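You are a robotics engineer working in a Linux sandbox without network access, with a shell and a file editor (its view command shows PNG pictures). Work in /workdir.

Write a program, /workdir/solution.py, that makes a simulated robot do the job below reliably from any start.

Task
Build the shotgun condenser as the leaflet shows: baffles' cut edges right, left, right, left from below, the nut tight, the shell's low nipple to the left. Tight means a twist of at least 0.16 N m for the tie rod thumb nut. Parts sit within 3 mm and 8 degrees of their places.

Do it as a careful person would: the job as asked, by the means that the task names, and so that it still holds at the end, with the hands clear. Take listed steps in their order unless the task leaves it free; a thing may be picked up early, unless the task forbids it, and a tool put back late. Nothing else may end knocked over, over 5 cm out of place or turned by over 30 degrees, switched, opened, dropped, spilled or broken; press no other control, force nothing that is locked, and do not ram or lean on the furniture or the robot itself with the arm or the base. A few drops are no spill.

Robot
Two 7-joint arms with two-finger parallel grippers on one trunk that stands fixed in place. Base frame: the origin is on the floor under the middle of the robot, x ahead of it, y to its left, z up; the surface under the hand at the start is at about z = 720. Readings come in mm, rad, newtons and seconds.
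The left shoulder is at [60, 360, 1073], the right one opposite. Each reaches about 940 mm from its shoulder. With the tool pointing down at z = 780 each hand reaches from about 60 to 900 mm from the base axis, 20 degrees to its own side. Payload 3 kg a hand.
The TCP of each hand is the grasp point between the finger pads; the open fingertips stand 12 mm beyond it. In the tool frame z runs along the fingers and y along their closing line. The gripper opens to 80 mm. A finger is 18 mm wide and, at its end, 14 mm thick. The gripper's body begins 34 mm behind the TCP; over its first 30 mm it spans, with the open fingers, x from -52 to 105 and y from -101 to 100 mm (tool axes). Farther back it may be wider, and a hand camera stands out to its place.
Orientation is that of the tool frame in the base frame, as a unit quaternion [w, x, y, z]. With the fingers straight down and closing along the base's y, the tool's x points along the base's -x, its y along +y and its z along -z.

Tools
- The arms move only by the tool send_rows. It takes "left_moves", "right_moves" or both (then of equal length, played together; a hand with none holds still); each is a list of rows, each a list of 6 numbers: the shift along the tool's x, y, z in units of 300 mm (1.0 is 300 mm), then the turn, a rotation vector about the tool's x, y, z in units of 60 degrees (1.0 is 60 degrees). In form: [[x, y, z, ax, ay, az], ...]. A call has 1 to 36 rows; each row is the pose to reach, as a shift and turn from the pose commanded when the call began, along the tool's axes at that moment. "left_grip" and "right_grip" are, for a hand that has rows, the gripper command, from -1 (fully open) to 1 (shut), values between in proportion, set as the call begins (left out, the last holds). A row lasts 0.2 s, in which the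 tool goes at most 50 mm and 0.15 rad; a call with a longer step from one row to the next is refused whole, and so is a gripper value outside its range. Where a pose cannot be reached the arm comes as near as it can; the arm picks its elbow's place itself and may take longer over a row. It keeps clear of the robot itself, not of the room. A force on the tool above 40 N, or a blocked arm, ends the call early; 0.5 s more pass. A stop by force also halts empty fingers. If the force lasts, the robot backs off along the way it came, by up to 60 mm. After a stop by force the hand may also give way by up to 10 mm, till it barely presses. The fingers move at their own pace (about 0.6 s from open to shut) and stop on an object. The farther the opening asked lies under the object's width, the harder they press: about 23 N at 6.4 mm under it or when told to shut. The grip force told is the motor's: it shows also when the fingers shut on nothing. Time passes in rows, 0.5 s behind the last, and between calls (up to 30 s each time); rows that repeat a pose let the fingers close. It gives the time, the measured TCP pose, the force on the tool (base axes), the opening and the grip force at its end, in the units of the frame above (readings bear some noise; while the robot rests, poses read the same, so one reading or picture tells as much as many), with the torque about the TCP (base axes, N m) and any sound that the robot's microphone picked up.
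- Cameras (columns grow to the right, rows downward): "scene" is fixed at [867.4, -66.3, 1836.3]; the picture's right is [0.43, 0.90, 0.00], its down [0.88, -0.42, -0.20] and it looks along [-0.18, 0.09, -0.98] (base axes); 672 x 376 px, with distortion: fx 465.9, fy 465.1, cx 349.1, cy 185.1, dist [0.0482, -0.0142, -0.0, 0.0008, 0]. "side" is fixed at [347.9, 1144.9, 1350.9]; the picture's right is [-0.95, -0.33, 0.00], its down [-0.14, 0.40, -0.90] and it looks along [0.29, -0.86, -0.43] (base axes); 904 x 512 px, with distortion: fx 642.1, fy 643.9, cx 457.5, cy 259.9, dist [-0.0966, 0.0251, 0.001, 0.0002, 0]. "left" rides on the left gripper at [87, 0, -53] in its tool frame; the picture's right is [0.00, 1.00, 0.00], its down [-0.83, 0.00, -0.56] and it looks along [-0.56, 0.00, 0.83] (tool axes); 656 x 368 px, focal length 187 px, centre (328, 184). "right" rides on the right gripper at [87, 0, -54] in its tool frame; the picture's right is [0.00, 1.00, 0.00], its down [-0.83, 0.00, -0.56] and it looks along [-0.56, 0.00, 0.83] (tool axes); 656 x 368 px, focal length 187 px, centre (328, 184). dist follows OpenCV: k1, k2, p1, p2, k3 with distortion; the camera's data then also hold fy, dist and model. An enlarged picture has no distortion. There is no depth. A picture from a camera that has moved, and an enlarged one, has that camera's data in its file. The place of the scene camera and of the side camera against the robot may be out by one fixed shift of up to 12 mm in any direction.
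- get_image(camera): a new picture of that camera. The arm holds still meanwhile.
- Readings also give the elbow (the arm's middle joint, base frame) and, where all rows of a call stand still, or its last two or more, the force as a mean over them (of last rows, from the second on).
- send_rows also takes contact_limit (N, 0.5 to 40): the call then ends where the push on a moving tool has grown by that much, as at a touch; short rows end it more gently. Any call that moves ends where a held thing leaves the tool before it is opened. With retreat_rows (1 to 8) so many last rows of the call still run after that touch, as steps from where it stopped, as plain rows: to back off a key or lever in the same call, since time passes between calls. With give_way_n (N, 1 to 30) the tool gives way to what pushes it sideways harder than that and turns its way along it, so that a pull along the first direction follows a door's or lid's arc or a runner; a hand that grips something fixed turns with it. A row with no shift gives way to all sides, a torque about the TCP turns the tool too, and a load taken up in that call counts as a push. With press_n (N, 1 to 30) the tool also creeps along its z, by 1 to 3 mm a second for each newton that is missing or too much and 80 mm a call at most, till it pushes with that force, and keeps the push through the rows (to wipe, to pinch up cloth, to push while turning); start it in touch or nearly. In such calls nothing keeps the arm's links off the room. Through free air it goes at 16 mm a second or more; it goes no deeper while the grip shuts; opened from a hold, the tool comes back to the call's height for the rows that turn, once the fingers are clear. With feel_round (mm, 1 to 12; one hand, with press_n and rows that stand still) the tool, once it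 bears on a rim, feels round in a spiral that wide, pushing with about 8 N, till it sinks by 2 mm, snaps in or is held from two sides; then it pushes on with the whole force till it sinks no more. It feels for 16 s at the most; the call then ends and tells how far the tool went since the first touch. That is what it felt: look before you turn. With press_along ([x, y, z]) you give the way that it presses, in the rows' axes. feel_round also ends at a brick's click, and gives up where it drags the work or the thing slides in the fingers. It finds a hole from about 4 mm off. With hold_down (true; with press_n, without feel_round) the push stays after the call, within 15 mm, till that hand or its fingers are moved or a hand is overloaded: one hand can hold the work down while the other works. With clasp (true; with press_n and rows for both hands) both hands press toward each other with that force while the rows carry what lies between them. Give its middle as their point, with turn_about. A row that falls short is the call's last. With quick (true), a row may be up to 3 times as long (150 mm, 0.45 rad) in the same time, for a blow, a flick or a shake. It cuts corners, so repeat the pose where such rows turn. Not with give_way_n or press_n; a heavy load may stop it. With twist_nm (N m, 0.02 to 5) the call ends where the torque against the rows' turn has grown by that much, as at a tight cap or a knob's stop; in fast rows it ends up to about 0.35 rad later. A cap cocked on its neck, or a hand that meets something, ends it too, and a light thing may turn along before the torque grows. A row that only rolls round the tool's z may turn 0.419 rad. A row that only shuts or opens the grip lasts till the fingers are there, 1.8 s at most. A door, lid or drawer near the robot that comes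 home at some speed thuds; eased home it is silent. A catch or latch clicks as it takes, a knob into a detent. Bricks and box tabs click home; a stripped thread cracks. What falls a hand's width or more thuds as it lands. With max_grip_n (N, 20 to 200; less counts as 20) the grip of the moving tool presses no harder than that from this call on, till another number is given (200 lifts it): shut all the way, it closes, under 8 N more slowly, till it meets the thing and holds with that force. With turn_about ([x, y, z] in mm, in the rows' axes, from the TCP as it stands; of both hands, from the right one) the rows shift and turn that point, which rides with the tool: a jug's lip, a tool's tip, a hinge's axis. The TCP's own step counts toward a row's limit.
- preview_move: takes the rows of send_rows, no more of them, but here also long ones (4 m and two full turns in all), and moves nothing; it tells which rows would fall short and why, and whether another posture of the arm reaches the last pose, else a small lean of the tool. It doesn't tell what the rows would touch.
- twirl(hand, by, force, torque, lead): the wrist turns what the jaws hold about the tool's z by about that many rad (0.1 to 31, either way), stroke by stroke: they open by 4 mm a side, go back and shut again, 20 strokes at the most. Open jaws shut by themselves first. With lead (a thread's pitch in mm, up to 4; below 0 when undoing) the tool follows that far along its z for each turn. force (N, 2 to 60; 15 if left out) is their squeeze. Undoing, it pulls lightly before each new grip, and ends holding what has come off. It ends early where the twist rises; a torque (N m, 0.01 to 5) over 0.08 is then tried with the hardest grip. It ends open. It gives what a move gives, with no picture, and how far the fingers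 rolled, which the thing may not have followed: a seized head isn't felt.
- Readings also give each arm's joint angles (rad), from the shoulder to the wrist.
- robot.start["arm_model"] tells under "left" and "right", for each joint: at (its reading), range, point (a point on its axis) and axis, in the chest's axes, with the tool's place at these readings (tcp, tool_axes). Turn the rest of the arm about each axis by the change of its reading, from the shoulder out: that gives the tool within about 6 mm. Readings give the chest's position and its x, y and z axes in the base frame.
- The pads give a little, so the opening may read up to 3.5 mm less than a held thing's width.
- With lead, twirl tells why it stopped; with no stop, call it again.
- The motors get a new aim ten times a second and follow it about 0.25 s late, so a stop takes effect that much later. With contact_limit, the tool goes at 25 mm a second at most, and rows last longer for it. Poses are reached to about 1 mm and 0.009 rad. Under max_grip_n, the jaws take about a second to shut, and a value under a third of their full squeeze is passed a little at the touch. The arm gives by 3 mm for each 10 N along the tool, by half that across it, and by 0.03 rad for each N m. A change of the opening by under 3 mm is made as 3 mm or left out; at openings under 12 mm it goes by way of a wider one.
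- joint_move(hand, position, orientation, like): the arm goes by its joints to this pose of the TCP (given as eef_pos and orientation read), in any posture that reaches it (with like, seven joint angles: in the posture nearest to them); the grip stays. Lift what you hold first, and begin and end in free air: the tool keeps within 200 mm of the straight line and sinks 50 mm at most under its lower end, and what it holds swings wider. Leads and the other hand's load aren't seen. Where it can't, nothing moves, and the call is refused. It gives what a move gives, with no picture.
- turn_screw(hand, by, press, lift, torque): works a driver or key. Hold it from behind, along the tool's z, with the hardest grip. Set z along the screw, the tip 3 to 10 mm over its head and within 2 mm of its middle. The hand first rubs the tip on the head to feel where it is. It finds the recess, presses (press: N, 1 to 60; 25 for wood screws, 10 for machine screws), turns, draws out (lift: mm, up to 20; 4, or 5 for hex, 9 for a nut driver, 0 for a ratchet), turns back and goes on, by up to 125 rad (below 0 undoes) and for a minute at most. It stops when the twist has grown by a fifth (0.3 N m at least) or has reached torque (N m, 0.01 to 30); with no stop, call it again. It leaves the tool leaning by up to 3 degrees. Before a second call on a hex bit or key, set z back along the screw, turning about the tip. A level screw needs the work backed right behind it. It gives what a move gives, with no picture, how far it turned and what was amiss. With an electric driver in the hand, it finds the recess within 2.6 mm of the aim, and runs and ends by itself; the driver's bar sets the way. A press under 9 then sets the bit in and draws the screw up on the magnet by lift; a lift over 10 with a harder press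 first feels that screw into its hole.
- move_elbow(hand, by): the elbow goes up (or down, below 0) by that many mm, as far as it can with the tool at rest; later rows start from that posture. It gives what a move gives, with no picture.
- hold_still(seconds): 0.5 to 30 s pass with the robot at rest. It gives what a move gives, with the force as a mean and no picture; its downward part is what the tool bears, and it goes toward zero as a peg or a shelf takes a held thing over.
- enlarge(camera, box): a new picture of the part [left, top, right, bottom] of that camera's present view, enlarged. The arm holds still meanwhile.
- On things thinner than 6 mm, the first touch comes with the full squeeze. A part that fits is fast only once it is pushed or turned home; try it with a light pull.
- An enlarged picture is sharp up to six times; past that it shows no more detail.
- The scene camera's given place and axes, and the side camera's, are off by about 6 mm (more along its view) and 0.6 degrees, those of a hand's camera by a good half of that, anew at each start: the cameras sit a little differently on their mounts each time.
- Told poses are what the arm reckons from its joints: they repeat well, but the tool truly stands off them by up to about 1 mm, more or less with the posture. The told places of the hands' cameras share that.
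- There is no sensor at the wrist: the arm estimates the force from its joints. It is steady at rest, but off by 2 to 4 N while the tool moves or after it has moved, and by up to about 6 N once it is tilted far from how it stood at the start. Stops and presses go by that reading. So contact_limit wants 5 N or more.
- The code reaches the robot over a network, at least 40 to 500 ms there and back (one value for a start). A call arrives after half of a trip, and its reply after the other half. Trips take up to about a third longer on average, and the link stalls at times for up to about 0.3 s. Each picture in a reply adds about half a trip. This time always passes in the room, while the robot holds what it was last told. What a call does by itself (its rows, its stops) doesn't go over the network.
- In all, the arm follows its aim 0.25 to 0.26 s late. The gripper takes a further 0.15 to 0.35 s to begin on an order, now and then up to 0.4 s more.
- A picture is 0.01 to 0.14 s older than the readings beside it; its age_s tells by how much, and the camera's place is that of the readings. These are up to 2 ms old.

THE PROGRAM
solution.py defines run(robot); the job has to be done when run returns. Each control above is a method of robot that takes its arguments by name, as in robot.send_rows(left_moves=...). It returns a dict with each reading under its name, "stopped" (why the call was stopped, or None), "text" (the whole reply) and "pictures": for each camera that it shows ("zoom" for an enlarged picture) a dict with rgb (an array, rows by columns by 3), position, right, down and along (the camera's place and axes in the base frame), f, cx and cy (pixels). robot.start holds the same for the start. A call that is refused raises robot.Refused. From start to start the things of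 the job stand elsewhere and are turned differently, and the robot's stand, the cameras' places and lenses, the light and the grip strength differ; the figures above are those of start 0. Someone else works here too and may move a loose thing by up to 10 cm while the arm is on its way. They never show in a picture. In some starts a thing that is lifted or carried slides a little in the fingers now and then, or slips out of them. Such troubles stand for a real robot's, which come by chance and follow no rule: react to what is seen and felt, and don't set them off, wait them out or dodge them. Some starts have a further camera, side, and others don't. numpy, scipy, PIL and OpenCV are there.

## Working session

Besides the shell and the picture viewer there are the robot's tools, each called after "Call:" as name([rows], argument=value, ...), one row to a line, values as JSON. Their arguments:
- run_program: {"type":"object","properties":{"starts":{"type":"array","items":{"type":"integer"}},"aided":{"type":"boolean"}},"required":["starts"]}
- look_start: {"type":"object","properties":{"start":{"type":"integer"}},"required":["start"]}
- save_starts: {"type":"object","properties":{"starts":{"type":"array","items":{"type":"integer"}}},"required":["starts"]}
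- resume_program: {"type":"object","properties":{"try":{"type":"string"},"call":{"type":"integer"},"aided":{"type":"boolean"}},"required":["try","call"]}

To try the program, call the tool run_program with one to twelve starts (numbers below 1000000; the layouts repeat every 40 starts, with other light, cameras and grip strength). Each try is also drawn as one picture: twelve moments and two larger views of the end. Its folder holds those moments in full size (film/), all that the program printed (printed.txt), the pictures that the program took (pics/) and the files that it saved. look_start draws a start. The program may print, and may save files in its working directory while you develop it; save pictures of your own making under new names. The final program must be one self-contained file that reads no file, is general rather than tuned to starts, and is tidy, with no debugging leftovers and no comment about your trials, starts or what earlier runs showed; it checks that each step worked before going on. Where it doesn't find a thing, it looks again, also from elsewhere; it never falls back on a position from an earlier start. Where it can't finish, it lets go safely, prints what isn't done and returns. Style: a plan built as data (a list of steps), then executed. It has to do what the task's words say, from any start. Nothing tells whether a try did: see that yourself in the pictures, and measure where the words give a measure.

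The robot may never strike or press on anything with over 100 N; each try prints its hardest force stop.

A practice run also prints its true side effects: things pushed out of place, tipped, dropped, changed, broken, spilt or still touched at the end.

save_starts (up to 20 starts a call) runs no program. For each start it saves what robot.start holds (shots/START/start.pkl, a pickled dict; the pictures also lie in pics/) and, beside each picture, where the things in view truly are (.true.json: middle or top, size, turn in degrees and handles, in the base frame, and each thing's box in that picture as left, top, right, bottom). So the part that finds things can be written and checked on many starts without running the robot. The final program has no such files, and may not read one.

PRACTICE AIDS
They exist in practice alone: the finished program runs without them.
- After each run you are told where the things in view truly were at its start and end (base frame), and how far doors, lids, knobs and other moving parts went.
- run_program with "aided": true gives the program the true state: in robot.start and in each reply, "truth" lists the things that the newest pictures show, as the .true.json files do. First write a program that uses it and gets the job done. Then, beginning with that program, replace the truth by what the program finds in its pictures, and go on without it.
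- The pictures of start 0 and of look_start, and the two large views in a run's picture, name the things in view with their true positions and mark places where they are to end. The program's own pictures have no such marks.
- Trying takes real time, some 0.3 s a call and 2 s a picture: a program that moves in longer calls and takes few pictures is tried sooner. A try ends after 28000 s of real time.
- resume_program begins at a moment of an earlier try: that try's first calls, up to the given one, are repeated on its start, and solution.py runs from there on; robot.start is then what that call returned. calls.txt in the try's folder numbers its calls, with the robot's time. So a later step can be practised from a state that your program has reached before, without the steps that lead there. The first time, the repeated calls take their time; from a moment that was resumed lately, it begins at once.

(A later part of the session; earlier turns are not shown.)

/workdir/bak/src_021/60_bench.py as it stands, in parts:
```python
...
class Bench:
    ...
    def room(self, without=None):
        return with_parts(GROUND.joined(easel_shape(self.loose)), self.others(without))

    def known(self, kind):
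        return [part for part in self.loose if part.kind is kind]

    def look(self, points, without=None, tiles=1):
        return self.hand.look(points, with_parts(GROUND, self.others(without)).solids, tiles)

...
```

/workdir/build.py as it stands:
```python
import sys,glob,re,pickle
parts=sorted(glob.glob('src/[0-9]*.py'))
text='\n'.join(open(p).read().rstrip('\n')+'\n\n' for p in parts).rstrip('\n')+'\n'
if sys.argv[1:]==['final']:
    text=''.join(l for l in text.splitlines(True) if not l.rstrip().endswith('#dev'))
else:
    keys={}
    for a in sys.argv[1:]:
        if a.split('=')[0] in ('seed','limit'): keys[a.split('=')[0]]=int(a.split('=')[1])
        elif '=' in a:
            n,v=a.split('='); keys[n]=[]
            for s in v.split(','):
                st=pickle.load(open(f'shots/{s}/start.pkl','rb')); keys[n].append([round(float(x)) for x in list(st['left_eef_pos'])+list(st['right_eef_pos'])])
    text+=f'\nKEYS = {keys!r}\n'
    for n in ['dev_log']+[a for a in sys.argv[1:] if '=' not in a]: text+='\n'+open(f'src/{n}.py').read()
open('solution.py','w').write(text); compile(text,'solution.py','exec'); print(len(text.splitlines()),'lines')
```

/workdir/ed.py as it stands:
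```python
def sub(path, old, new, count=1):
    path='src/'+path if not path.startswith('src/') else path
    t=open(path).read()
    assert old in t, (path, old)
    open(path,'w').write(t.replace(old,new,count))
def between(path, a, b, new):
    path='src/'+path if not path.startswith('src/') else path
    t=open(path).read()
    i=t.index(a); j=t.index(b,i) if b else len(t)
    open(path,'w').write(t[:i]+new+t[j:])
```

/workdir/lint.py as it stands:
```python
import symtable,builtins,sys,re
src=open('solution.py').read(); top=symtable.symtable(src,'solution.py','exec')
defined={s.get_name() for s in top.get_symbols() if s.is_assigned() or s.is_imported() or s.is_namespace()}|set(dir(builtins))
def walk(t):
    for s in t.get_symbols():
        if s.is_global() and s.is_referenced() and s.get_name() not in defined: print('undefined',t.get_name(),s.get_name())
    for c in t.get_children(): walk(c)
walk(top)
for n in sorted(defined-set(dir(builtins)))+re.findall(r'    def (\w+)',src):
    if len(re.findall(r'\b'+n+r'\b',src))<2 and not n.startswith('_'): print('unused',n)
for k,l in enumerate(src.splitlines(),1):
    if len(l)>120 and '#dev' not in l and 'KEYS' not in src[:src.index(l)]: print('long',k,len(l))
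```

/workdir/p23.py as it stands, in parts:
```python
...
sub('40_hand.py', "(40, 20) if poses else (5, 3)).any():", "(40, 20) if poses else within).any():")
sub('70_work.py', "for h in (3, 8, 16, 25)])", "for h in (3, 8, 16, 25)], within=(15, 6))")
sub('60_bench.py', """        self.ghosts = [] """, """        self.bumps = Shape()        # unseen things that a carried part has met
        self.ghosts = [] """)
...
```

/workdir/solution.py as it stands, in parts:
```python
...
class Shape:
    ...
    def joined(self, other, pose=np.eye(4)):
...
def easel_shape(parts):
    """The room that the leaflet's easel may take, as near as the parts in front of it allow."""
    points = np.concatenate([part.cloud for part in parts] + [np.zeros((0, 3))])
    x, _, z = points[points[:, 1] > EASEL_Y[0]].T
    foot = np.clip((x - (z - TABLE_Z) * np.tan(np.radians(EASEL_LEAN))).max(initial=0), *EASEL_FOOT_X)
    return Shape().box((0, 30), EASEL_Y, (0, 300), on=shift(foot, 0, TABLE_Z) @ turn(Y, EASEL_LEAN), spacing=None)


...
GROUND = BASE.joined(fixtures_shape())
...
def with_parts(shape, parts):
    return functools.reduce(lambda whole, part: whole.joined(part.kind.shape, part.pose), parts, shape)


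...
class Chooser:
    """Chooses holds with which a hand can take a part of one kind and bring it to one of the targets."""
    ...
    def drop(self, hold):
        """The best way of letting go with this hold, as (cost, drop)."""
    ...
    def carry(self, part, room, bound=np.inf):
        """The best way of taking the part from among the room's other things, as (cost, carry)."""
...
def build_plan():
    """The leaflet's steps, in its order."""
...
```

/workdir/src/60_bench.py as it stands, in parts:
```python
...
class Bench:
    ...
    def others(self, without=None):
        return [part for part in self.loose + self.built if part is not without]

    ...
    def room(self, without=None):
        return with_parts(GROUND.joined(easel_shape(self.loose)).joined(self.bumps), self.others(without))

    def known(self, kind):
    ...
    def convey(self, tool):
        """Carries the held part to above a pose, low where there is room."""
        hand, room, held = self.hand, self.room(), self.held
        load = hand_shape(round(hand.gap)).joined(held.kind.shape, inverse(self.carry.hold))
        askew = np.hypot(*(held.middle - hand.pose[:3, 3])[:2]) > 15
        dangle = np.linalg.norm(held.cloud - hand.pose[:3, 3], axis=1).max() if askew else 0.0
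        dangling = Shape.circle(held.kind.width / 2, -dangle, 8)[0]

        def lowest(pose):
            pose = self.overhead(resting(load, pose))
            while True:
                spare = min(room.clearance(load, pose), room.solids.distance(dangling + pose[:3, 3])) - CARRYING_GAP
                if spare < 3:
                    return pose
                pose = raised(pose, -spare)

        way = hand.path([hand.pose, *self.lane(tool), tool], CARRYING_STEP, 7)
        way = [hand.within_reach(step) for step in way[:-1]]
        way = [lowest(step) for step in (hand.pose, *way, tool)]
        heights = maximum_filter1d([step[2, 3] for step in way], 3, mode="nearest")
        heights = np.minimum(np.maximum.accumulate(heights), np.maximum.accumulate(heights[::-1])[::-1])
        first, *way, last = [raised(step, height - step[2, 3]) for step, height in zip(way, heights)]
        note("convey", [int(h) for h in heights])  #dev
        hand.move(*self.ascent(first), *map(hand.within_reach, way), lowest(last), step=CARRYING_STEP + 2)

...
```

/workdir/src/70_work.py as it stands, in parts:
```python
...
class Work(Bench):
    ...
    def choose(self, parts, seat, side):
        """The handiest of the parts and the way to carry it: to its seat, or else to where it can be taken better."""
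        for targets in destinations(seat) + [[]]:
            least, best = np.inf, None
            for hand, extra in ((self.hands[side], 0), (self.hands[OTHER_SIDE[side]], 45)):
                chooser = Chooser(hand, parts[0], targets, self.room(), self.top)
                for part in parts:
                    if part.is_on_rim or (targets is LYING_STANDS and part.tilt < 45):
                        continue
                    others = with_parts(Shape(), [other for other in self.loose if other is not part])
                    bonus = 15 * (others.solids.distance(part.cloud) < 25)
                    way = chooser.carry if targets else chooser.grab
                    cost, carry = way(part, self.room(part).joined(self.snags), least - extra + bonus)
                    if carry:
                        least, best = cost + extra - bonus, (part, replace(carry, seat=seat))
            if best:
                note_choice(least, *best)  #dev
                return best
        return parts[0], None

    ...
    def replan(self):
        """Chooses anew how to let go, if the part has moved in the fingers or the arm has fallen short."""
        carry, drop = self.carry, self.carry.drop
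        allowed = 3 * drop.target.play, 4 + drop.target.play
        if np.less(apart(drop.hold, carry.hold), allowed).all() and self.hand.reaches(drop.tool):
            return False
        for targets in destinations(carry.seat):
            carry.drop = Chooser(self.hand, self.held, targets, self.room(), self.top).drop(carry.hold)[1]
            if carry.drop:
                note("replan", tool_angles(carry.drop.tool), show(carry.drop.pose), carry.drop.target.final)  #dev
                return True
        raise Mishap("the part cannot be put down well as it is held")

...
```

```bash
cd /workdir && cat > p24.py <<'EOF'
from ed import *
sub('60_bench.py', """return with_parts(GROUND.joined(easel_shape(self.loose)).joined(self.bumps), self.others(without))
""", """return with_parts(GROUND.joined(easel_shape(self.loose)), self.others(without))

    @property
    def taken_room(self):
        \"\"\"The room, with the places that have proved not to be free for putting a part down.\"\"\"
        return self.room().joined(self.bumps)
""")
sub('70_work.py', "Chooser(hand, parts[0], targets, self.room(), self.top)", "Chooser(hand, parts[0], targets, self.taken_room, self.top)")
sub('70_work.py', "targets, self.room(), self.top).drop(carry.hold)[1]", "targets, self.taken_room, self.top).drop(carry.hold)[1]")
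sub('70_work.py', """        hand, room, held = self.hand, self.room(), self.held
        outline""", """        hand, room, held = self.hand, self.taken_room, self.held
        outline""")
EOF
python3 p24.py && python3 build.py final && python3 lint.py; cp -r src bak/src_023; grep -n "#dev\|note(\|LOG\b\|TAG\b\|inject\|Spy\|open(\|pickle\|print(" solution.py; awk 'length>120' solution.py; sed -n 1,720p solution.py
```

```text
2096 lines
undefined top self
undefined top part
2084:                print(f"{step.name}: {mishap}")
2096:    print("Not done: " + ", ".join(step.name for step in job.to_do) if job.to_do else "Done.")
"""Builds the shotgun condenser.

The hand cameras are calibrated on the condenser's base. Every part is then found by matching
its edges, taken, measured in the fingers against the base, put on and checked in a picture.
Lengths are in mm, angles in degrees unless a name says otherwise, poses are 4 x 4 matrices.
"""
import functools
import itertools
from dataclasses import dataclass, replace

import cv2
import numpy as np
from scipy.ndimage import maximum_filter1d
from scipy.spatial.transform import Rotation

# ---------------------------------------------------------------- poses

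X, Y, Z = np.eye(3)
DOWN = np.diag([-1.0, 1.0, -1.0, 1.0])


def shift(x=0.0, y=0.0, z=0.0):
    pose = np.eye(4)
    pose[:3, 3] = x, y, z
    return pose


def turn(axis, degrees):
    pose = np.eye(4)
    pose[:3, :3] = Rotation.from_rotvec(np.multiply(axis, degrees), degrees=True).as_matrix()
    return pose


def inverse(pose):
    return np.linalg.inv(pose)


def apply(pose, points):
    return np.asarray(points, float) @ pose[:3, :3].T + pose[:3, 3]


def unit(vectors):
    return vectors / (np.linalg.norm(vectors, axis=-1, keepdims=True) + 1e-12)


def rotation_of(pose):
    """The pose's turn as a rotation vector."""
    return Rotation.from_matrix(pose[:3, :3]).as_rotvec(degrees=True)


def twist(vector):
    """The pose of a shift and a rotation vector."""
    return shift(*vector[:3]) @ turn(vector[3:], 1.0)


def about(point, motion):
    """The motion, carried out about a point."""
    return shift(*point) @ motion @ shift(*-np.asarray(point))


def raised(pose, height):
    return shift(z=height) @ pose


def apart(a, b):
    """The distance and the angle between two poses."""
    change = inverse(a) @ b
    return np.linalg.norm(change[:3, 3]), np.degrees(np.arccos(np.clip((change[:3, :3].trace() - 1) / 2, -1, 1)))


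def angle_between(a, b):
    return np.degrees(np.arccos(np.clip(unit(a) @ unit(b), -1, 1)))


def bearing(vector):
    return np.degrees(np.arctan2(vector[1], vector[0]))


def wrap(degrees, middle=0.0, period=360.0):
    return (degrees - middle + period / 2) % period - period / 2 + middle


def tool_turn(yaw, pitch=0.0, roll=0.0):
    """Fingers down; a positive pitch points them away from the hand's camera."""
    return turn(Z, yaw) @ turn(X, roll) @ turn(Y, -pitch) @ DOWN


def tool_angles(pose):
    """The yaw, pitch and roll of tool_turn."""
    return np.degrees([np.arctan2(-pose[0, 1], pose[1, 1]), np.arctan2(-pose[2, 0], -pose[2, 2]),
                       np.arcsin(np.clip(pose[2, 1], -1, 1))])


# ---------------------------------------------------------------- shapes

class Solids:
    """Boxes and cylinders, each given as (pose of its middle, half sizes, is round)."""

    def __init__(self, members):
        self.members = list(members)
        self.poses = np.array([m[0] for m in self.members]).reshape(-1, 4, 4)
        self.halves = np.array([m[1] for m in self.members], float).reshape(-1, 1, 3)
        self.round = np.array([m[2] for m in self.members], bool).reshape(-1, 1)

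    def __add__(self, other):
        return Solids(self.members + other.members)

    def at(self, pose):
        return Solids((pose @ p, half, is_round) for p, half, is_round in self.members)

    def near(self, point, distance):
        return Solids(itertools.compress(self.members, self.distances(np.array([point]))[:, 0] < distance))

    def local(self, points):
        return (points[None] - self.poses[:, None, :3, 3]) @ self.poses[:, :3, :3]

    def distances(self, points):
        local = self.local(points)
        over = np.abs(local) - self.halves
        radial = np.hypot(local[..., 0], local[..., 1]) - self.halves[..., 0]
        over[..., 0] = np.where(self.round, radial, over[..., 0])
        over[..., 1] = np.where(self.round, -1e3, over[..., 1])
        outside = np.linalg.norm(np.maximum(over, 0), axis=-1)
        return outside + np.minimum(over.max(-1), 0)

    def distance(self, points):
        """The least distance of the points from the solids, below zero inside one."""
        return self.distances(points).min(initial=1e3)

    def crossed(self, points, eye):
        """For each solid, which of the points it hides from the eye."""
        start = self.local(points)
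        way = self.local(eye[None]) - start + 1e-9
        half = self.halves - 0.25
        ends = np.stack([(-half - start) / way, (half - start) / way])
        enter, leave = ends.min(0).max(-1), ends.max(0).min(-1)
        a = (way[..., :2] ** 2).sum(-1)
        b = (way[..., :2] * start[..., :2]).sum(-1)
        root = np.sqrt(np.maximum(b * b - a * ((start[..., :2] ** 2).sum(-1) - half[..., 0] ** 2), 0))
        enter = np.where(self.round, np.maximum(enter, (-b - root) / a), enter)
        leave = np.where(self.round, np.minimum(leave, (-b + root) / a), leave)
        return np.maximum(enter, 0) < np.minimum(leave, 1)

    def hide(self, points, eye):
        return self.crossed(points, eye).any(0)


class Shape:
    """A rigid thing: its sharp edges, its round walls, its solids and points on its surface."""

    def __init__(self):
        self.edges = np.zeros((0, 2, 3))
        self.walls = []
        self.solids = Solids([])
        self.cloud = np.zeros((0, 3))

    def joined(self, other, pose=np.eye(4)):
        both = Shape()
        both.edges = self.edges
        both.add_edge(apply(pose, other.edges[:, 0]), other.edges[:, 1] @ pose[:3, :3].T)
        both.walls = self.walls + [(apply(pose, a), apply(pose, b), ra, rb) for a, b, ra, rb in other.walls]
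        both.solids = self.solids + other.solids.at(pose)
        both.cloud = np.concatenate([self.cloud, apply(pose, other.cloud)])
        return both

    def near(self, point, distance):
        """The solids and surface points about a place."""
        piece = Shape()
        piece.solids = self.solids.near(point, distance)
        piece.cloud = self.cloud[np.linalg.norm(self.cloud - point, axis=1) < distance]
        return piece

    def clearance(self, other, pose):
        """The gap to another shape that stands at the pose."""
        return min(self.solids.distance(apply(pose, other.cloud)),
                   other.solids.distance(apply(inverse(pose), self.cloud)))

    @staticmethod
    def circle(radius, z, count):
        angles = (np.arange(count) + 0.5) * 2 * np.pi / count
        out = np.stack([np.cos(angles), np.sin(angles), np.zeros(count)], 1)
        return radius * out + z * Z, np.cross(Z, out)

    def add_edge(self, points, tangents):
        self.edges = np.concatenate([self.edges, np.stack([points, tangents], 1)])
        return self

    def ring(self, radius, z, on=np.eye(4)):
        points, tangents = self.circle(radius, z, int(20 + 2 * radius))
        return self.add_edge(apply(on, points), tangents @ on[:3, :3].T)

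    def line(self, a, b):
        way = np.subtract(b, a, dtype=float)
        count = int(4 + np.linalg.norm(way) / 6)
        points = np.add(a, np.linspace(0.1, 0.9, count)[:, None] * way)
        return self.add_edge(points, np.tile(unit(way), (count, 1)))

    def keep_edges(self, test):
        self.edges = self.edges[test(self.edges[:, 0])]
        return self

    def barrel(self, z0, z1, r0, r1=None, on=np.eye(4), outlined=True, bevel=0.0):
        """A cylinder, or a cone's frustum, along z; bevelled ends hide nothing."""
        r1 = r0 if r1 is None else r1
        if outlined:
            self.walls.append((apply(on, z0 * Z), apply(on, z1 * Z), r0, r1))
        count = 1 if r0 == r1 else 5
        heights, radii = np.linspace(z0 + bevel, z1 - bevel, count + 1), np.linspace(r0, r1, count + 1)
        for k in range(count):
            radius, half = radii[k:k + 2].min(), (heights[k + 1] - heights[k]) / 2
            self.solids += Solids([(on @ shift(z=heights[k] + half), (radius, radius, half), True)])
        for t in np.linspace(0, 1, int(2 + (z1 - z0) / 12)):
            radius = r0 + t * (r1 - r0)
            points = self.circle(radius, z0 + t * (z1 - z0), int(6 + 1.2 * radius))[0]
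            self.cloud = np.concatenate([self.cloud, apply(on, points)])
        return self

    def box(self, xs, ys, zs, on=np.eye(4), spacing=20.0):
        low, high = np.sort([xs, ys, zs], axis=1).T.astype(float)
        self.solids += Solids([(on @ shift(*(low + high) / 2), (high - low) / 2, False)])
        if spacing:
            steps = [np.linspace(a, b, int(2 + (b - a) / spacing)) for a, b in zip(low, high)]
            grid = np.stack(np.meshgrid(*steps), -1).reshape(-1, 3)
            on_edge = ((grid == low) | (grid == high)).sum(1) >= 2
            self.cloud = np.concatenate([self.cloud, apply(on, grid[on_edge])])
        return self

    def outline(self, pose, eye, blockers=None):
        """Points and tangents of the edges that show from the eye, well clear of the blockers' own."""
        eye_local = apply(inverse(pose), eye)
        pieces = [self.edges]
        for a, b, ra, rb in self.walls:
            length = np.linalg.norm(b - a)
            axis = (b - a) / length
            height = (eye_local - a) @ axis
            out = eye_local - a - height * axis
            cosine = (ra + (rb - ra) * height / length) / (np.linalg.norm(out) + 1e-9)
            if abs(cosine) > 0.9:
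                continue
            t = np.linspace(0.08, 0.92, int(5 + length / 4))[:, None]
            for side in (-1, 1):
                rim = cosine * unit(out) + side * np.sqrt(1 - cosine ** 2) * np.cross(axis, unit(out))
                way = b + rb * rim - a - ra * rim
                pieces.append(np.stack([a + ra * rim + t * way, np.tile(unit(way), (len(t), 1))], 1))
        edges = np.concatenate(pieces)
        edges = edges[~self.solids.hide(edges[:, 0], eye_local)]
        points, tangents = apply(pose, edges[:, 0]), edges[:, 1] @ pose[:3, :3].T
        if blockers is not None:
            aside = 0.8 * unit(np.cross(Z, eye - points))
            shown = ~(blockers.hide(points + aside, eye) | blockers.hide(points - aside, eye))
            points, tangents = points[shown], tangents[shown]
        return points, tangents


# ---------------------------------------------------------------- the kit
# A part's origin is the middle of its underside as built. The station's origin is where the
# tie rod's axis meets the mat's top.

HOLES = [(11, 11), (11, -11), (-11, -11), (-11, 11)]
TABLE_Z, PLATE_Z, FLANGE_Z, SEAT_Z, PLUG_Z, ROD_TIP_Z = -12.0, 16.0, 22.0, 36.0, 48.0, 151.5
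FLANGE_RADIUS, PLUG_RADIUS = 42.0, 25.0
TUBE_LENGTH, SHELL_LENGTH, SPACER_HEIGHT, BAFFLE_THICKNESS, SHEET_THICKNESS = 103.0, 103.1, 15.0, 2.5, 6.0
TUBE_TOP_Z, CUT_Y = SEAT_Z + TUBE_LENGTH, 13.5
MAT_X, MAT_Y, PLATE_X, PLATE_Y = (-171, 131), (-422, 422), (-60, 60), (-90, 90)
TUBE_PEGS = [(80, y) for y in (180, 240, 300, 360)]
BAFFLE_PINS = [(0, y) for y in (135, 215, 295, 375)]
SPACER_PEGS = [(-80, y) for y in (165, 215, 265, 315, 365)]
SHEET_PIN, NUT_PEG, SHELL_DISC = (-60, -190), (-60, -290), (65, -220)
PIN_SEAT_Z = 12.0
EASEL_FOOT_X, EASEL_Y, EASEL_LEAN = (165, 280), (70, 700), 30.0


def base_shape():
    shape = Shape().box(PLATE_X, PLATE_Y, (0, PLATE_Z))
    corners = [(-59.3, -89.3), (59.3, -89.3), (59.3, 89.3), (-59.3, 89.3)]
    for a, b in zip(corners, corners[1:] + corners[:1]):
        shape.line((*a, PLATE_Z), (*b, PLATE_Z))
    for z0, z1, radius in ((PLATE_Z, FLANGE_Z, FLANGE_RADIUS), (FLANGE_Z, SEAT_Z, 28.5), (SEAT_Z, PLUG_Z, PLUG_RADIUS)):
        shape.barrel(z0, z1, radius).ring(radius, z0).ring(radius, z1)
    for hole in HOLES:
        shape.ring(7.45, PLUG_Z, shift(*hole))
    return shape.barrel(0, FLANGE_Z, FLANGE_RADIUS - 0.5, outlined=False).barrel(PLUG_Z, ROD_TIP_Z, 2.42)


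def tube_shape():
    shape = Shape().barrel(0, TUBE_LENGTH, 6.35, bevel=1.5)
    return shape.ring(5.85, 0).ring(5.85, TUBE_LENGTH).ring(5.35, TUBE_LENGTH)


def tube_tops_shape():
    shape = Shape()
    for hole in HOLES:
        shape.ring(5.85, 0, shift(*hole)).ring(5.35, 0, shift(*hole))
    return shape


def spacer_shape():
    shape = Shape().barrel(0, SPACER_HEIGHT, 7.2)
    for z in (0, SPACER_HEIGHT):
        shape.ring(7.2, z).ring(3.85, z)
    return shape


def disc_shape(thickness, rod_hole, tube_hole):
    shape = Shape().barrel(0, thickness, 24.85, outlined=False)
    for z in (0, thickness):
        shape.ring(24.85, z).ring(rod_hole, z)
        for hole in HOLES:
            shape.ring(tube_hole, z, shift(*hole))
    return shape


def baffle_shape():
    shape = disc_shape(BAFFLE_THICKNESS, 3.55, 7.27).keep_edges(lambda points: points[:, 1] < CUT_Y - 0.5)
    shape.cloud = shape.cloud[shape.cloud[:, 1] < CUT_Y]
    return shape.line((-4.2, CUT_Y, BAFFLE_THICKNESS), (4.2, CUT_Y, BAFFLE_THICKNESS))


def nut_shape():
    shape = Shape().barrel(0, 5, 7.5, outlined=False).barrel(5, 14.2, 11.7).barrel(13, 15, 10.7, outlined=False)
    for radius, z in ((2.9, 0), (3.7, 0), (7.5, 0), (7.5, 5), (11.7, 5.1), (10.72, 15), (2.9, 15)):
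        shape.ring(radius, z)
    return shape


def shell_shape(nipples=True):
    """The low nipple points along +y."""
    shape = Shape().barrel(0, SHELL_LENGTH, 27, bevel=0.3).ring(26.85, 0).ring(26.85, SHELL_LENGTH)
    for z, side in ((29.8, 1), (SHELL_LENGTH - 29.8, -1)) if nipples else ():
        on = shift(z=z) @ turn(X, -90 * side)
        shape.barrel(28, 45.3, 6.35, on=on).barrel(45.3, 52.3, 7.25, 5.65, on=on)
        shape.ring(7.25, 45.3, on).ring(5.65, 52.3, on)
    return shape


def cone_shape():
    shape = Shape().barrel(0, 17.9, 28.5).barrel(17.9, 48, 25.8, 11.3).barrel(48, 68.1, 11.3)
    return shape.ring(28.5, 0).ring(28.5, 17.9).ring(11.3, 48).ring(11.3, 68.1).ring(10.07, 68.1)


def fixtures_shape():
    """The table and its neighbour, and the mat with its pegs."""
    shape = Shape().box((-800, 800), (-1200, 1200), (TABLE_Z - 60, TABLE_Z), spacing=None)
    shape.box((-800, 800), (590, 1200), (TABLE_Z - 60, 15), spacing=None)
    shape.box(MAT_X, MAT_Y, (TABLE_Z - 60, 0), spacing=None)
    posts = ([(p, 5.2, 25) for p in TUBE_PEGS] + [(p, 2.6, 8) for p in SPACER_PEGS]
             + [(p, 9, PIN_SEAT_Z) for p in BAFFLE_PINS + [SHEET_PIN]]
             + [(p, 2.6, 19) for p in BAFFLE_PINS + [SHEET_PIN]] + [(NUT_PEG, 2.2, 5), (SHELL_DISC, 23, 6)])
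    for place, radius, height in posts:
        shape.barrel(0, height, radius, on=shift(*place))
    return shape


def easel_shape(parts):
    """The room that the leaflet's easel may take, as near as the parts in front of it allow."""
    points = np.concatenate([part.cloud for part in parts] + [np.zeros((0, 3))])
    x, _, z = points[points[:, 1] > EASEL_Y[0]].T
    foot = np.clip((x - (z - TABLE_Z) * np.tan(np.radians(EASEL_LEAN))).max(initial=0), *EASEL_FOOT_X)
    return Shape().box((0, 30), EASEL_Y, (0, 300), on=shift(foot, 0, TABLE_Z) @ turn(Y, EASEL_LEAN), spacing=None)
< truncated lines 365-420 >
...it is on its side

    @property
    def middle(self):
        return self.height / 2 * Z

    @property
    def body(self):
        return self.plain or self.shape

    @property
    def is_flat(self):
        return self.height < self.width / 4

    @property
    def is_long(self):
        return self.height > 50

    def rests(self, tilts):
        """Its poses on the mat's level, with its middle over the origin."""
        return [resting(self.shape, turn(Z, yaw) @ turn(Y, tilt) @ turn(Z, roll) @ shift(*-self.middle))
                for tilt in tilts for yaw in self.attitudes[tilt] for roll in (self.rolls if tilt else (0,))]


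TUBE = Kind("tube", tube_shape(), TUBE_LENGTH, 12.7, (97, 70, 51.5), {0: [0], 90: range(0, 180, 6)}, 2.0, lean=0,
            flip=X, homes=tuple(shift(*peg) for peg in TUBE_PEGS))
SPACER = Kind("spacer", spacer_shape(), SPACER_HEIGHT, 14.4, (10,), {0: [0], 90: range(0, 180, 15)}, 1.2,
              sure=0.66, flip=X, brass=True)
BAFFLE = Kind("baffle", baffle_shape(), BAFFLE_THICKNESS, 49.7, (1,),
              {0: range(0, 360, 15), 90: range(0, 180, 12)}, 1.5,
              homes=tuple(shift(*pin, PIN_SEAT_Z) @ turn(Z, 180 * k) for k, pin in enumerate(BAFFLE_PINS)),
              period=360, flip=Y, spins=(75, 90, 105, 255, 270, 285), rolls=(90, 270))
SHEET = Kind("tube sheet", disc_shape(SHEET_THICKNESS, 3.9, 7.65), SHEET_THICKNESS, 49.7, (4,),
             {0: range(0, 90, 15), 90: range(0, 180, 12)}, 1.5, homes=(shift(*SHEET_PIN, PIN_SEAT_Z),),
             period=90, flip=X, brass=True, rolls=(0, 45))
NUT = Kind("thumb nut", nut_shape(), 15.0, 23.0, (10,), {0: [0], 180: [0], 90: range(0, 360, 20)}, 1.2, brass=True)
SHELL = Kind("shell", shell_shape(), SHELL_LENGTH, 54.4, (95, 51.5, 9), {0: [0], 90: range(-90, 90, 6)}, 2.0,
             sure=0.5, lean=9, period=360, plain=shell_shape(nipples=False))
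CONE = Kind("cone", cone_shape(), 68.0, 22.6, (60,), {0: [0], 16: range(0, 360, 45), 109: range(0, 360, 15)}, 2.0)


@dataclass(eq=False)
class Part:
    kind: Kind
    pose: np.ndarray

    @property
    def middle(self):
        return apply(self.pose, self.kind.middle)

    @property
    def cloud(self):
        return apply(self.pose, self.kind.shape.cloud)

    @property
    def tilt(self):
        return angle_between(self.pose[:3, 2], Z)

    @property
    def lies(self):
        return 45 < self.tilt < 135

    @property
    def is_on_rim(self):
        return self.kind.is_flat and abs(self.tilt - 90) < 12

    @property
    def ground_gap(self):
        return GROUND.solids.distance(np.vstack([self.cloud, self.pose[:3, 3]]))

    @property
    def is_propped(self):
        """Whether it is a flat part that may have something under it."""
        return self.kind.is_flat and (self.tilt > 4 or self.ground_gap > 2)

    def bears(self, other):
        """Whether the other part lies on this one."""
        relative = [inverse(raised(self.pose, height)) @ other.pose for height in (3, 6, 9)]
        return (other.middle[2] > self.middle[2] + 2
                and any(self.kind.shape.clearance(other.kind.shape, pose) < -1 for pose in relative))

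    def poses(self):
        """Its pose, and the same turned over where that makes no difference."""
        if self.kind.flip is None:
            return [self.pose]
        return [self.pose, self.pose @ about(self.kind.middle, turn(self.kind.flip, 180))]


def with_parts(shape, parts):
    return functools.reduce(lambda whole, part: whole.joined(part.kind.shape, part.pose), parts, shape)


# ---------------------------------------------------------------- matching shapes to pictures

def told_pose(picture):
    """The camera's pose as the picture gives it."""
    u, _, vt = np.linalg.svd(np.array([picture["right"], picture["down"], picture["along"]], float).T)
    pose = shift(*picture["position"])
    pose[:3, :3] = u @ vt
    return pose


def pieced(tiles):
    """One picture of tiles that lie one above the other, their exposures evened out."""
    even = [tiles[0].astype(np.float32)]
    for tile in tiles[1:]:
        even.append(tile * np.median((even[-1][-2:].mean(0) + 1) / (tile[:2].mean(0) + 1), axis=0))
    whole = np.concatenate(even)
    return whole * np.mean(tiles) / whole.mean()


class View:
    """A picture and its camera in the station's frame; mount corrects the camera's told pose."""

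    def __init__(self, picture, station, mount, blockers=None):
        self.told = inverse(station) @ told_pose(picture)
        self.camera = self.told @ mount
        self.focal = picture["f"]
        self.centre = np.array([picture["cx"], picture["cy"]], float)
        self.image = cv2.GaussianBlur(picture["rgb"].astype(np.float32), (0, 0), 0.8)
        self.size = np.array(self.image.shape[1::-1])
        self.blockers = blockers
        self.fields = {}

    @property
    def eye(self):
        return self.camera[:3, 3]

    def local(self, points):
        return (np.asarray(points, float) - self.eye) @ self.camera[:3, :3]

    def project(self, points):
        local = self.local(points)
        return self.centre + self.focal * local[..., :2] / np.maximum(local[..., 2:], 1.0)

    def pixels_per_mm(self, point):
        return self.focal / max(self.local(point)[2], 20.0)

    def shows(self, pixels, margin=2):
        return ((pixels > margin) & (pixels < self.size - 1 - margin)).all(-1)

    def outline(self, shape, pose, blocked=True):
        """The shape's unhidden edge points, their pixels, and the edge's normals there."""
        points, tangents = shape.outline(pose, self.eye, self.blockers if blocked else None)
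        pixels = self.project(points)
        along = unit(self.project(points + 0.1 * tangents) - pixels)
        return points, pixels, along[:, ::-1] * (1, -1)

    def edge_field(self, scale):
        """Edge strength (0 to 1) and doubled edge angle as a complex picture, shrunk by scale."""
        if scale not in self.fields:
            image = cv2.resize(self.image, None, fx=1 / scale, fy=1 / scale, interpolation=cv2.INTER_AREA)
            if scale > 1:
                image = cv2.GaussianBlur(image, (0, 0), 0.6)
            slope = (cv2.Sobel(image, -1, 1, 0) + 1j * cv2.Sobel(image, -1, 0, 1)) / 8
            doubled = (slope * slope).sum(-1) / ((np.abs(slope) ** 2).sum(-1) + 16.0)
            self.fields[scale] = np.pad(doubled, 1).astype(np.complex64)
        return self.fields[scale]

    def samples(self, shape, pose, spacing, blocked=True):
        """Points and normals of the outline, no closer in the picture than about the spacing."""
        points, pixels, normals = self.outline(shape, pose, blocked)
        cells = np.round(pixels / (spacing * self.pixels_per_mm(pose[:3, 3])))
        chosen = np.sort(np.unique(cells @ (1, 1e4), return_index=True)[1])
        return points[chosen], normals[chosen]

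    def unexplained(self, points, normals):
        """The edge points that do not coincide with the outline of a known thing behind them."""
        behind, aside = points + 50 * unit(points - self.eye), 1.5 * normals @ self.camera[:3, :2].T
        one_side, other_side = (self.blockers.crossed(behind + way, self.eye) for way in (aside, -aside))
        own = (one_side == other_side).all(0)
        return points[own], normals[own]

    def agreement(self, shape, pose, offsets, tolerance, most_points):
        """How well the picture's edges follow the outline, for each offset of the pose."""
        points, normals = self.samples(shape, pose, tolerance, blocked=np.ptp(offsets) < 40)
        chosen = np.linspace(0, len(points) - 1, min(len(points), most_points)).astype(int)
        return self.support(points[chosen], normals[chosen], offsets, tolerance)

    def support(self, points, normals, offsets, tolerance):
        """How well the picture has edges at the points, for each offset of them."""
        if len(points) < 8:
            return np.zeros(len(offsets))
        scale = int(np.clip(round(tolerance * self.pixels_per_mm(points.mean(0))), 1, 16))
        edge_field = self.edge_field(scale)
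        local = (self.local(points)[None] + (offsets @ self.camera[:3, :3])[:, None]).astype(np.float32)
        zoom = np.float32(self.focal / scale) / np.maximum(local[..., 2], 1)
        origin = ((self.centre + 0.5) / scale + 1).astype(np.float32)
        columns = np.clip(local[..., 0] * zoom + origin[0], 0, edge_field.shape[1] - 1).astype(np.int32)
        rows = np.clip(local[..., 1] * zoom + origin[1], 0, edge_field.shape[0] - 1).astype(np.int32)
        expected = (normals[:, 0] - 1j * normals[:, 1]) ** 2
        return (edge_field[rows, columns] * expected.astype(np.complex64)).real.mean(1)

    def nearest_edges(self, pixels, normals, reach):
        """The signed distance along each normal to the likeliest edge, and a weight for it."""
        steps = np.arange(-reach - 1, reach + 1.01, 0.5)
        line = pixels[:, None] + normals[:, None] * steps[:, None]
        along = (normals[:, ::-1] * (1, -1))[:, None]
        colours = sum(cv2.remap(self.image, (line + k * along).astype(np.float32), None, cv2.INTER_LINEAR,
                                borderMode=cv2.BORDER_REPLICATE) for k in (-1, 0, 1)) / 3
        slope = np.linalg.norm(colours[:, 2:] - colours[:, :-2], axis=2)
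        before, here, after, steps = slope[:, :-2], slope[:, 1:-1], slope[:, 2:], steps[2:-2]
        merit = ((here >= after) & (here > before)) * np.minimum(here, 15) * np.exp(-(steps / reach) ** 2)
        best = np.arange(len(pixels)), merit.argmax(1)
        bend = np.minimum(before[best] - 2 * here[best] + after[best], -1e-6)
        distance = steps[best[1]] + np.clip(0.25 * (before[best] - after[best]) / bend, -0.5, 0.5)
        return distance, np.clip((here[best] - 1.5) / 5, 0, 1) * (merit[best] > 0)

    def constraints(self, shape, pose, reach_mm):
        """Edge points, how their pixels move across the edge per mm, their misses and weights."""
        points, pixels, normals = self.outline(shape, pose)
        shown = self.shows(pixels)
        if not shown.any():
            return np.zeros((0, 3)), np.zeros((0, 3)), np.zeros(0), np.zeros(0), np.zeros(0)
        points, pixels, normals = points[shown], pixels[shown], normals[shown]
        reach = float(np.clip(round(reach_mm * self.pixels_per_mm(points.mean(0))), 2, 24))
        misses, weights = self.nearest_edges(pixels, normals, reach)
        depthwise = -((pixels - self.centre) * normals).sum(1, keepdims=True)
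        slopes = np.hstack([self.focal * normals, depthwise]) / self.local(points)[:, 2:]
        return points, slopes @ self.camera[:3, :3].T, misses, weights, np.full(len(points), reach)


def motion_rows(points, slopes, pose):
    """How the edge pixels move with a twist in the pose's own axes."""
    axes = pose[:3, :3]
    return np.hstack([slopes @ axes, np.radians(np.cross(points - pose[:3, 3], slopes) @ axes)])


def robust_step(rows, misses, weights, reaches, spread, so_far):
    """The change that best explains the misses, held back by the prior's spread."""
    prior = 1 / np.maximum(spread, 1e-4) ** 2
    step = np.zeros(len(prior))
    for _ in range(6):
        trust = weights / (1 + (3 * (misses - rows @ step) / reaches) ** 2) ** 2
        step = np.linalg.solve((rows.T * trust) @ rows + np.diag(prior), (rows.T * trust) @ misses - prior * so_far)
    return step


def quality(views, shape, pose):
    """The share of the outline that the pictures bear out, from about 0 to 1."""
    return float(np.mean([v.agreement(shape, pose, np.zeros((1, 3)), 0.25, 999)[0] for v in views]))


def refine(views, shape, pose, spread, pivot=None, reach=2.0):
    """Fits the pose to the edges; spread is its doubt as a twist about the pivot's axes."""
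    pivot = pose if pivot is None else pivot
    relative, total = inverse(pivot) @ pose, np.zeros(6)
    for reach_mm in np.geomspace(reach, 0.35, 7):
        found = [v.constraints(shape, pivot @ relative, reach_mm) for v in views]
        points, slopes, *rest = map(np.concatenate, zip(*found))
        step = robust_step(motion_rows(points, slopes, pivot), *rest, np.array(spread, float), total)
        pivot, total = pivot @ twist(step), total + step
    return pivot @ relative


def search(views, shape, poses, offsets, tolerance, count=1, most_points=70):
    """The best matches among the poses, each tried at all offsets, as (score, pose)."""
    matches = []
    for pose in poses:
        scores = sum(v.agreement(shape, pose, offsets, tolerance, most_points) for v in views) / len(views)
        for _ in range(count):
            best = scores.argmax()
            matches.append((float(scores[best]), shift(*offsets[best]) @ pose))
            scores[np.linalg.norm(offsets - offsets[best], axis=1) < 5 * tolerance] = -1
    return sorted(matches, key=lambda match: -match[0])


def grid(step, x=0.0, y=0.0, z=0.0):
    """Offsets within the given distances from zero."""
    axes = [step * np.arange(-int(size / step), int(size / step) + 1) for size in (x, y, z)]
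    return np.stack(np.meshgrid(*axes), -1).reshape(-1, 3)


def calibrate(views, pose):
    """The base's pose and the camera's mount that together fit views from several sides."""
    spread = np.array([20, 20, 20, 0.1, 0.1, 5, 4, 4, 4, 0.5, 0.5, 0.5])
    mount, total = np.eye(4), np.zeros(12)
    seen = [search([v], BASE, [pose], grid(1.0, 14, 14), 1.0, most_points=200)[0][1] for v in views]
    for stage, reach_mm in enumerate((0, 0, 2.5, 2.0, 1.5, 1.0, 0.7, 0.5, 0.4, 0.4)):
        blocks = []
        for view, rough in zip(views, seen):
            points, slopes, misses, weights, reaches = view.constraints(BASE, pose, reach_mm)
            if stage < 2:
                view_shift = view.told @ inverse(view.camera) @ (pose[:3, 3].tolist() + [1])
                misses = slopes @ (view.camera[:3, :3] @ view.told[:3, :3].T @ (rough[:3, 3] - view_shift[:3]))
                weights, reaches = np.full(len(points), 0.005), np.full(len(points), 60.0)
            rows = np.hstack([motion_rows(points, slopes, pose), -motion_rows(points, slopes, view.camera)])
            blocks.append((rows, misses, weights, reaches))
        step = robust_step(*map(np.concatenate, zip(*blocks)), spread, total)
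        pose, mount, total = pose @ twist(step[:6]), mount @ twist(step[6:]), total + step
        for view in views:
            view.camera = view.told @ mount
    return pose, mount


# ---------------------------------------------------------------- finding parts

LEVELS = (TABLE_Z, 0.0, 6.0, PIN_SEAT_Z, PLATE_Z, FLANGE_Z, PLUG_Z)
LEVEL_FIT, FREE_FIT = (3, 3, 0.3, 0, 0, 8), (3, 3, 3, 8, 8, 8)
FIRM_HOLD, LOOSE_HOLD = (0.5, 0.5, 0.5, 0.4, 0.4, 1.5), (4, 1, 4, 0.7, 8, 4)


def facing(view, part):
    """A weight that is small for a flat part seen edge on, which fits any straight line."""
    cosine = abs(unit(view.eye - part.middle) @ part.pose[:3, 2])
    return np.sqrt(min(1.0, cosine / 0.3)) if part.kind.is_flat else 1.0
```

```bash
cd /workdir && python3 -c "import solution; print([s.name for s in solution.build_plan()])" && cp solution.py bak/final_023.py
```

```text
['look over the right side', 'look over the left side', 'tube 1', 'tube 2', 'tube 3', 'tube 4', 'spacer 1', 'baffle 1, cut edge right', 'spacer 2', 'baffle 2, cut edge left', 'spacer 3', 'baffle 3, cut edge right', 'spacer 4', 'baffle 4, cut edge left', 'spacer 5', 'tube sheet', 'thumb nut on the rod', 'thumb nut tight', 'shell, low nipple left', 'cone']
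```

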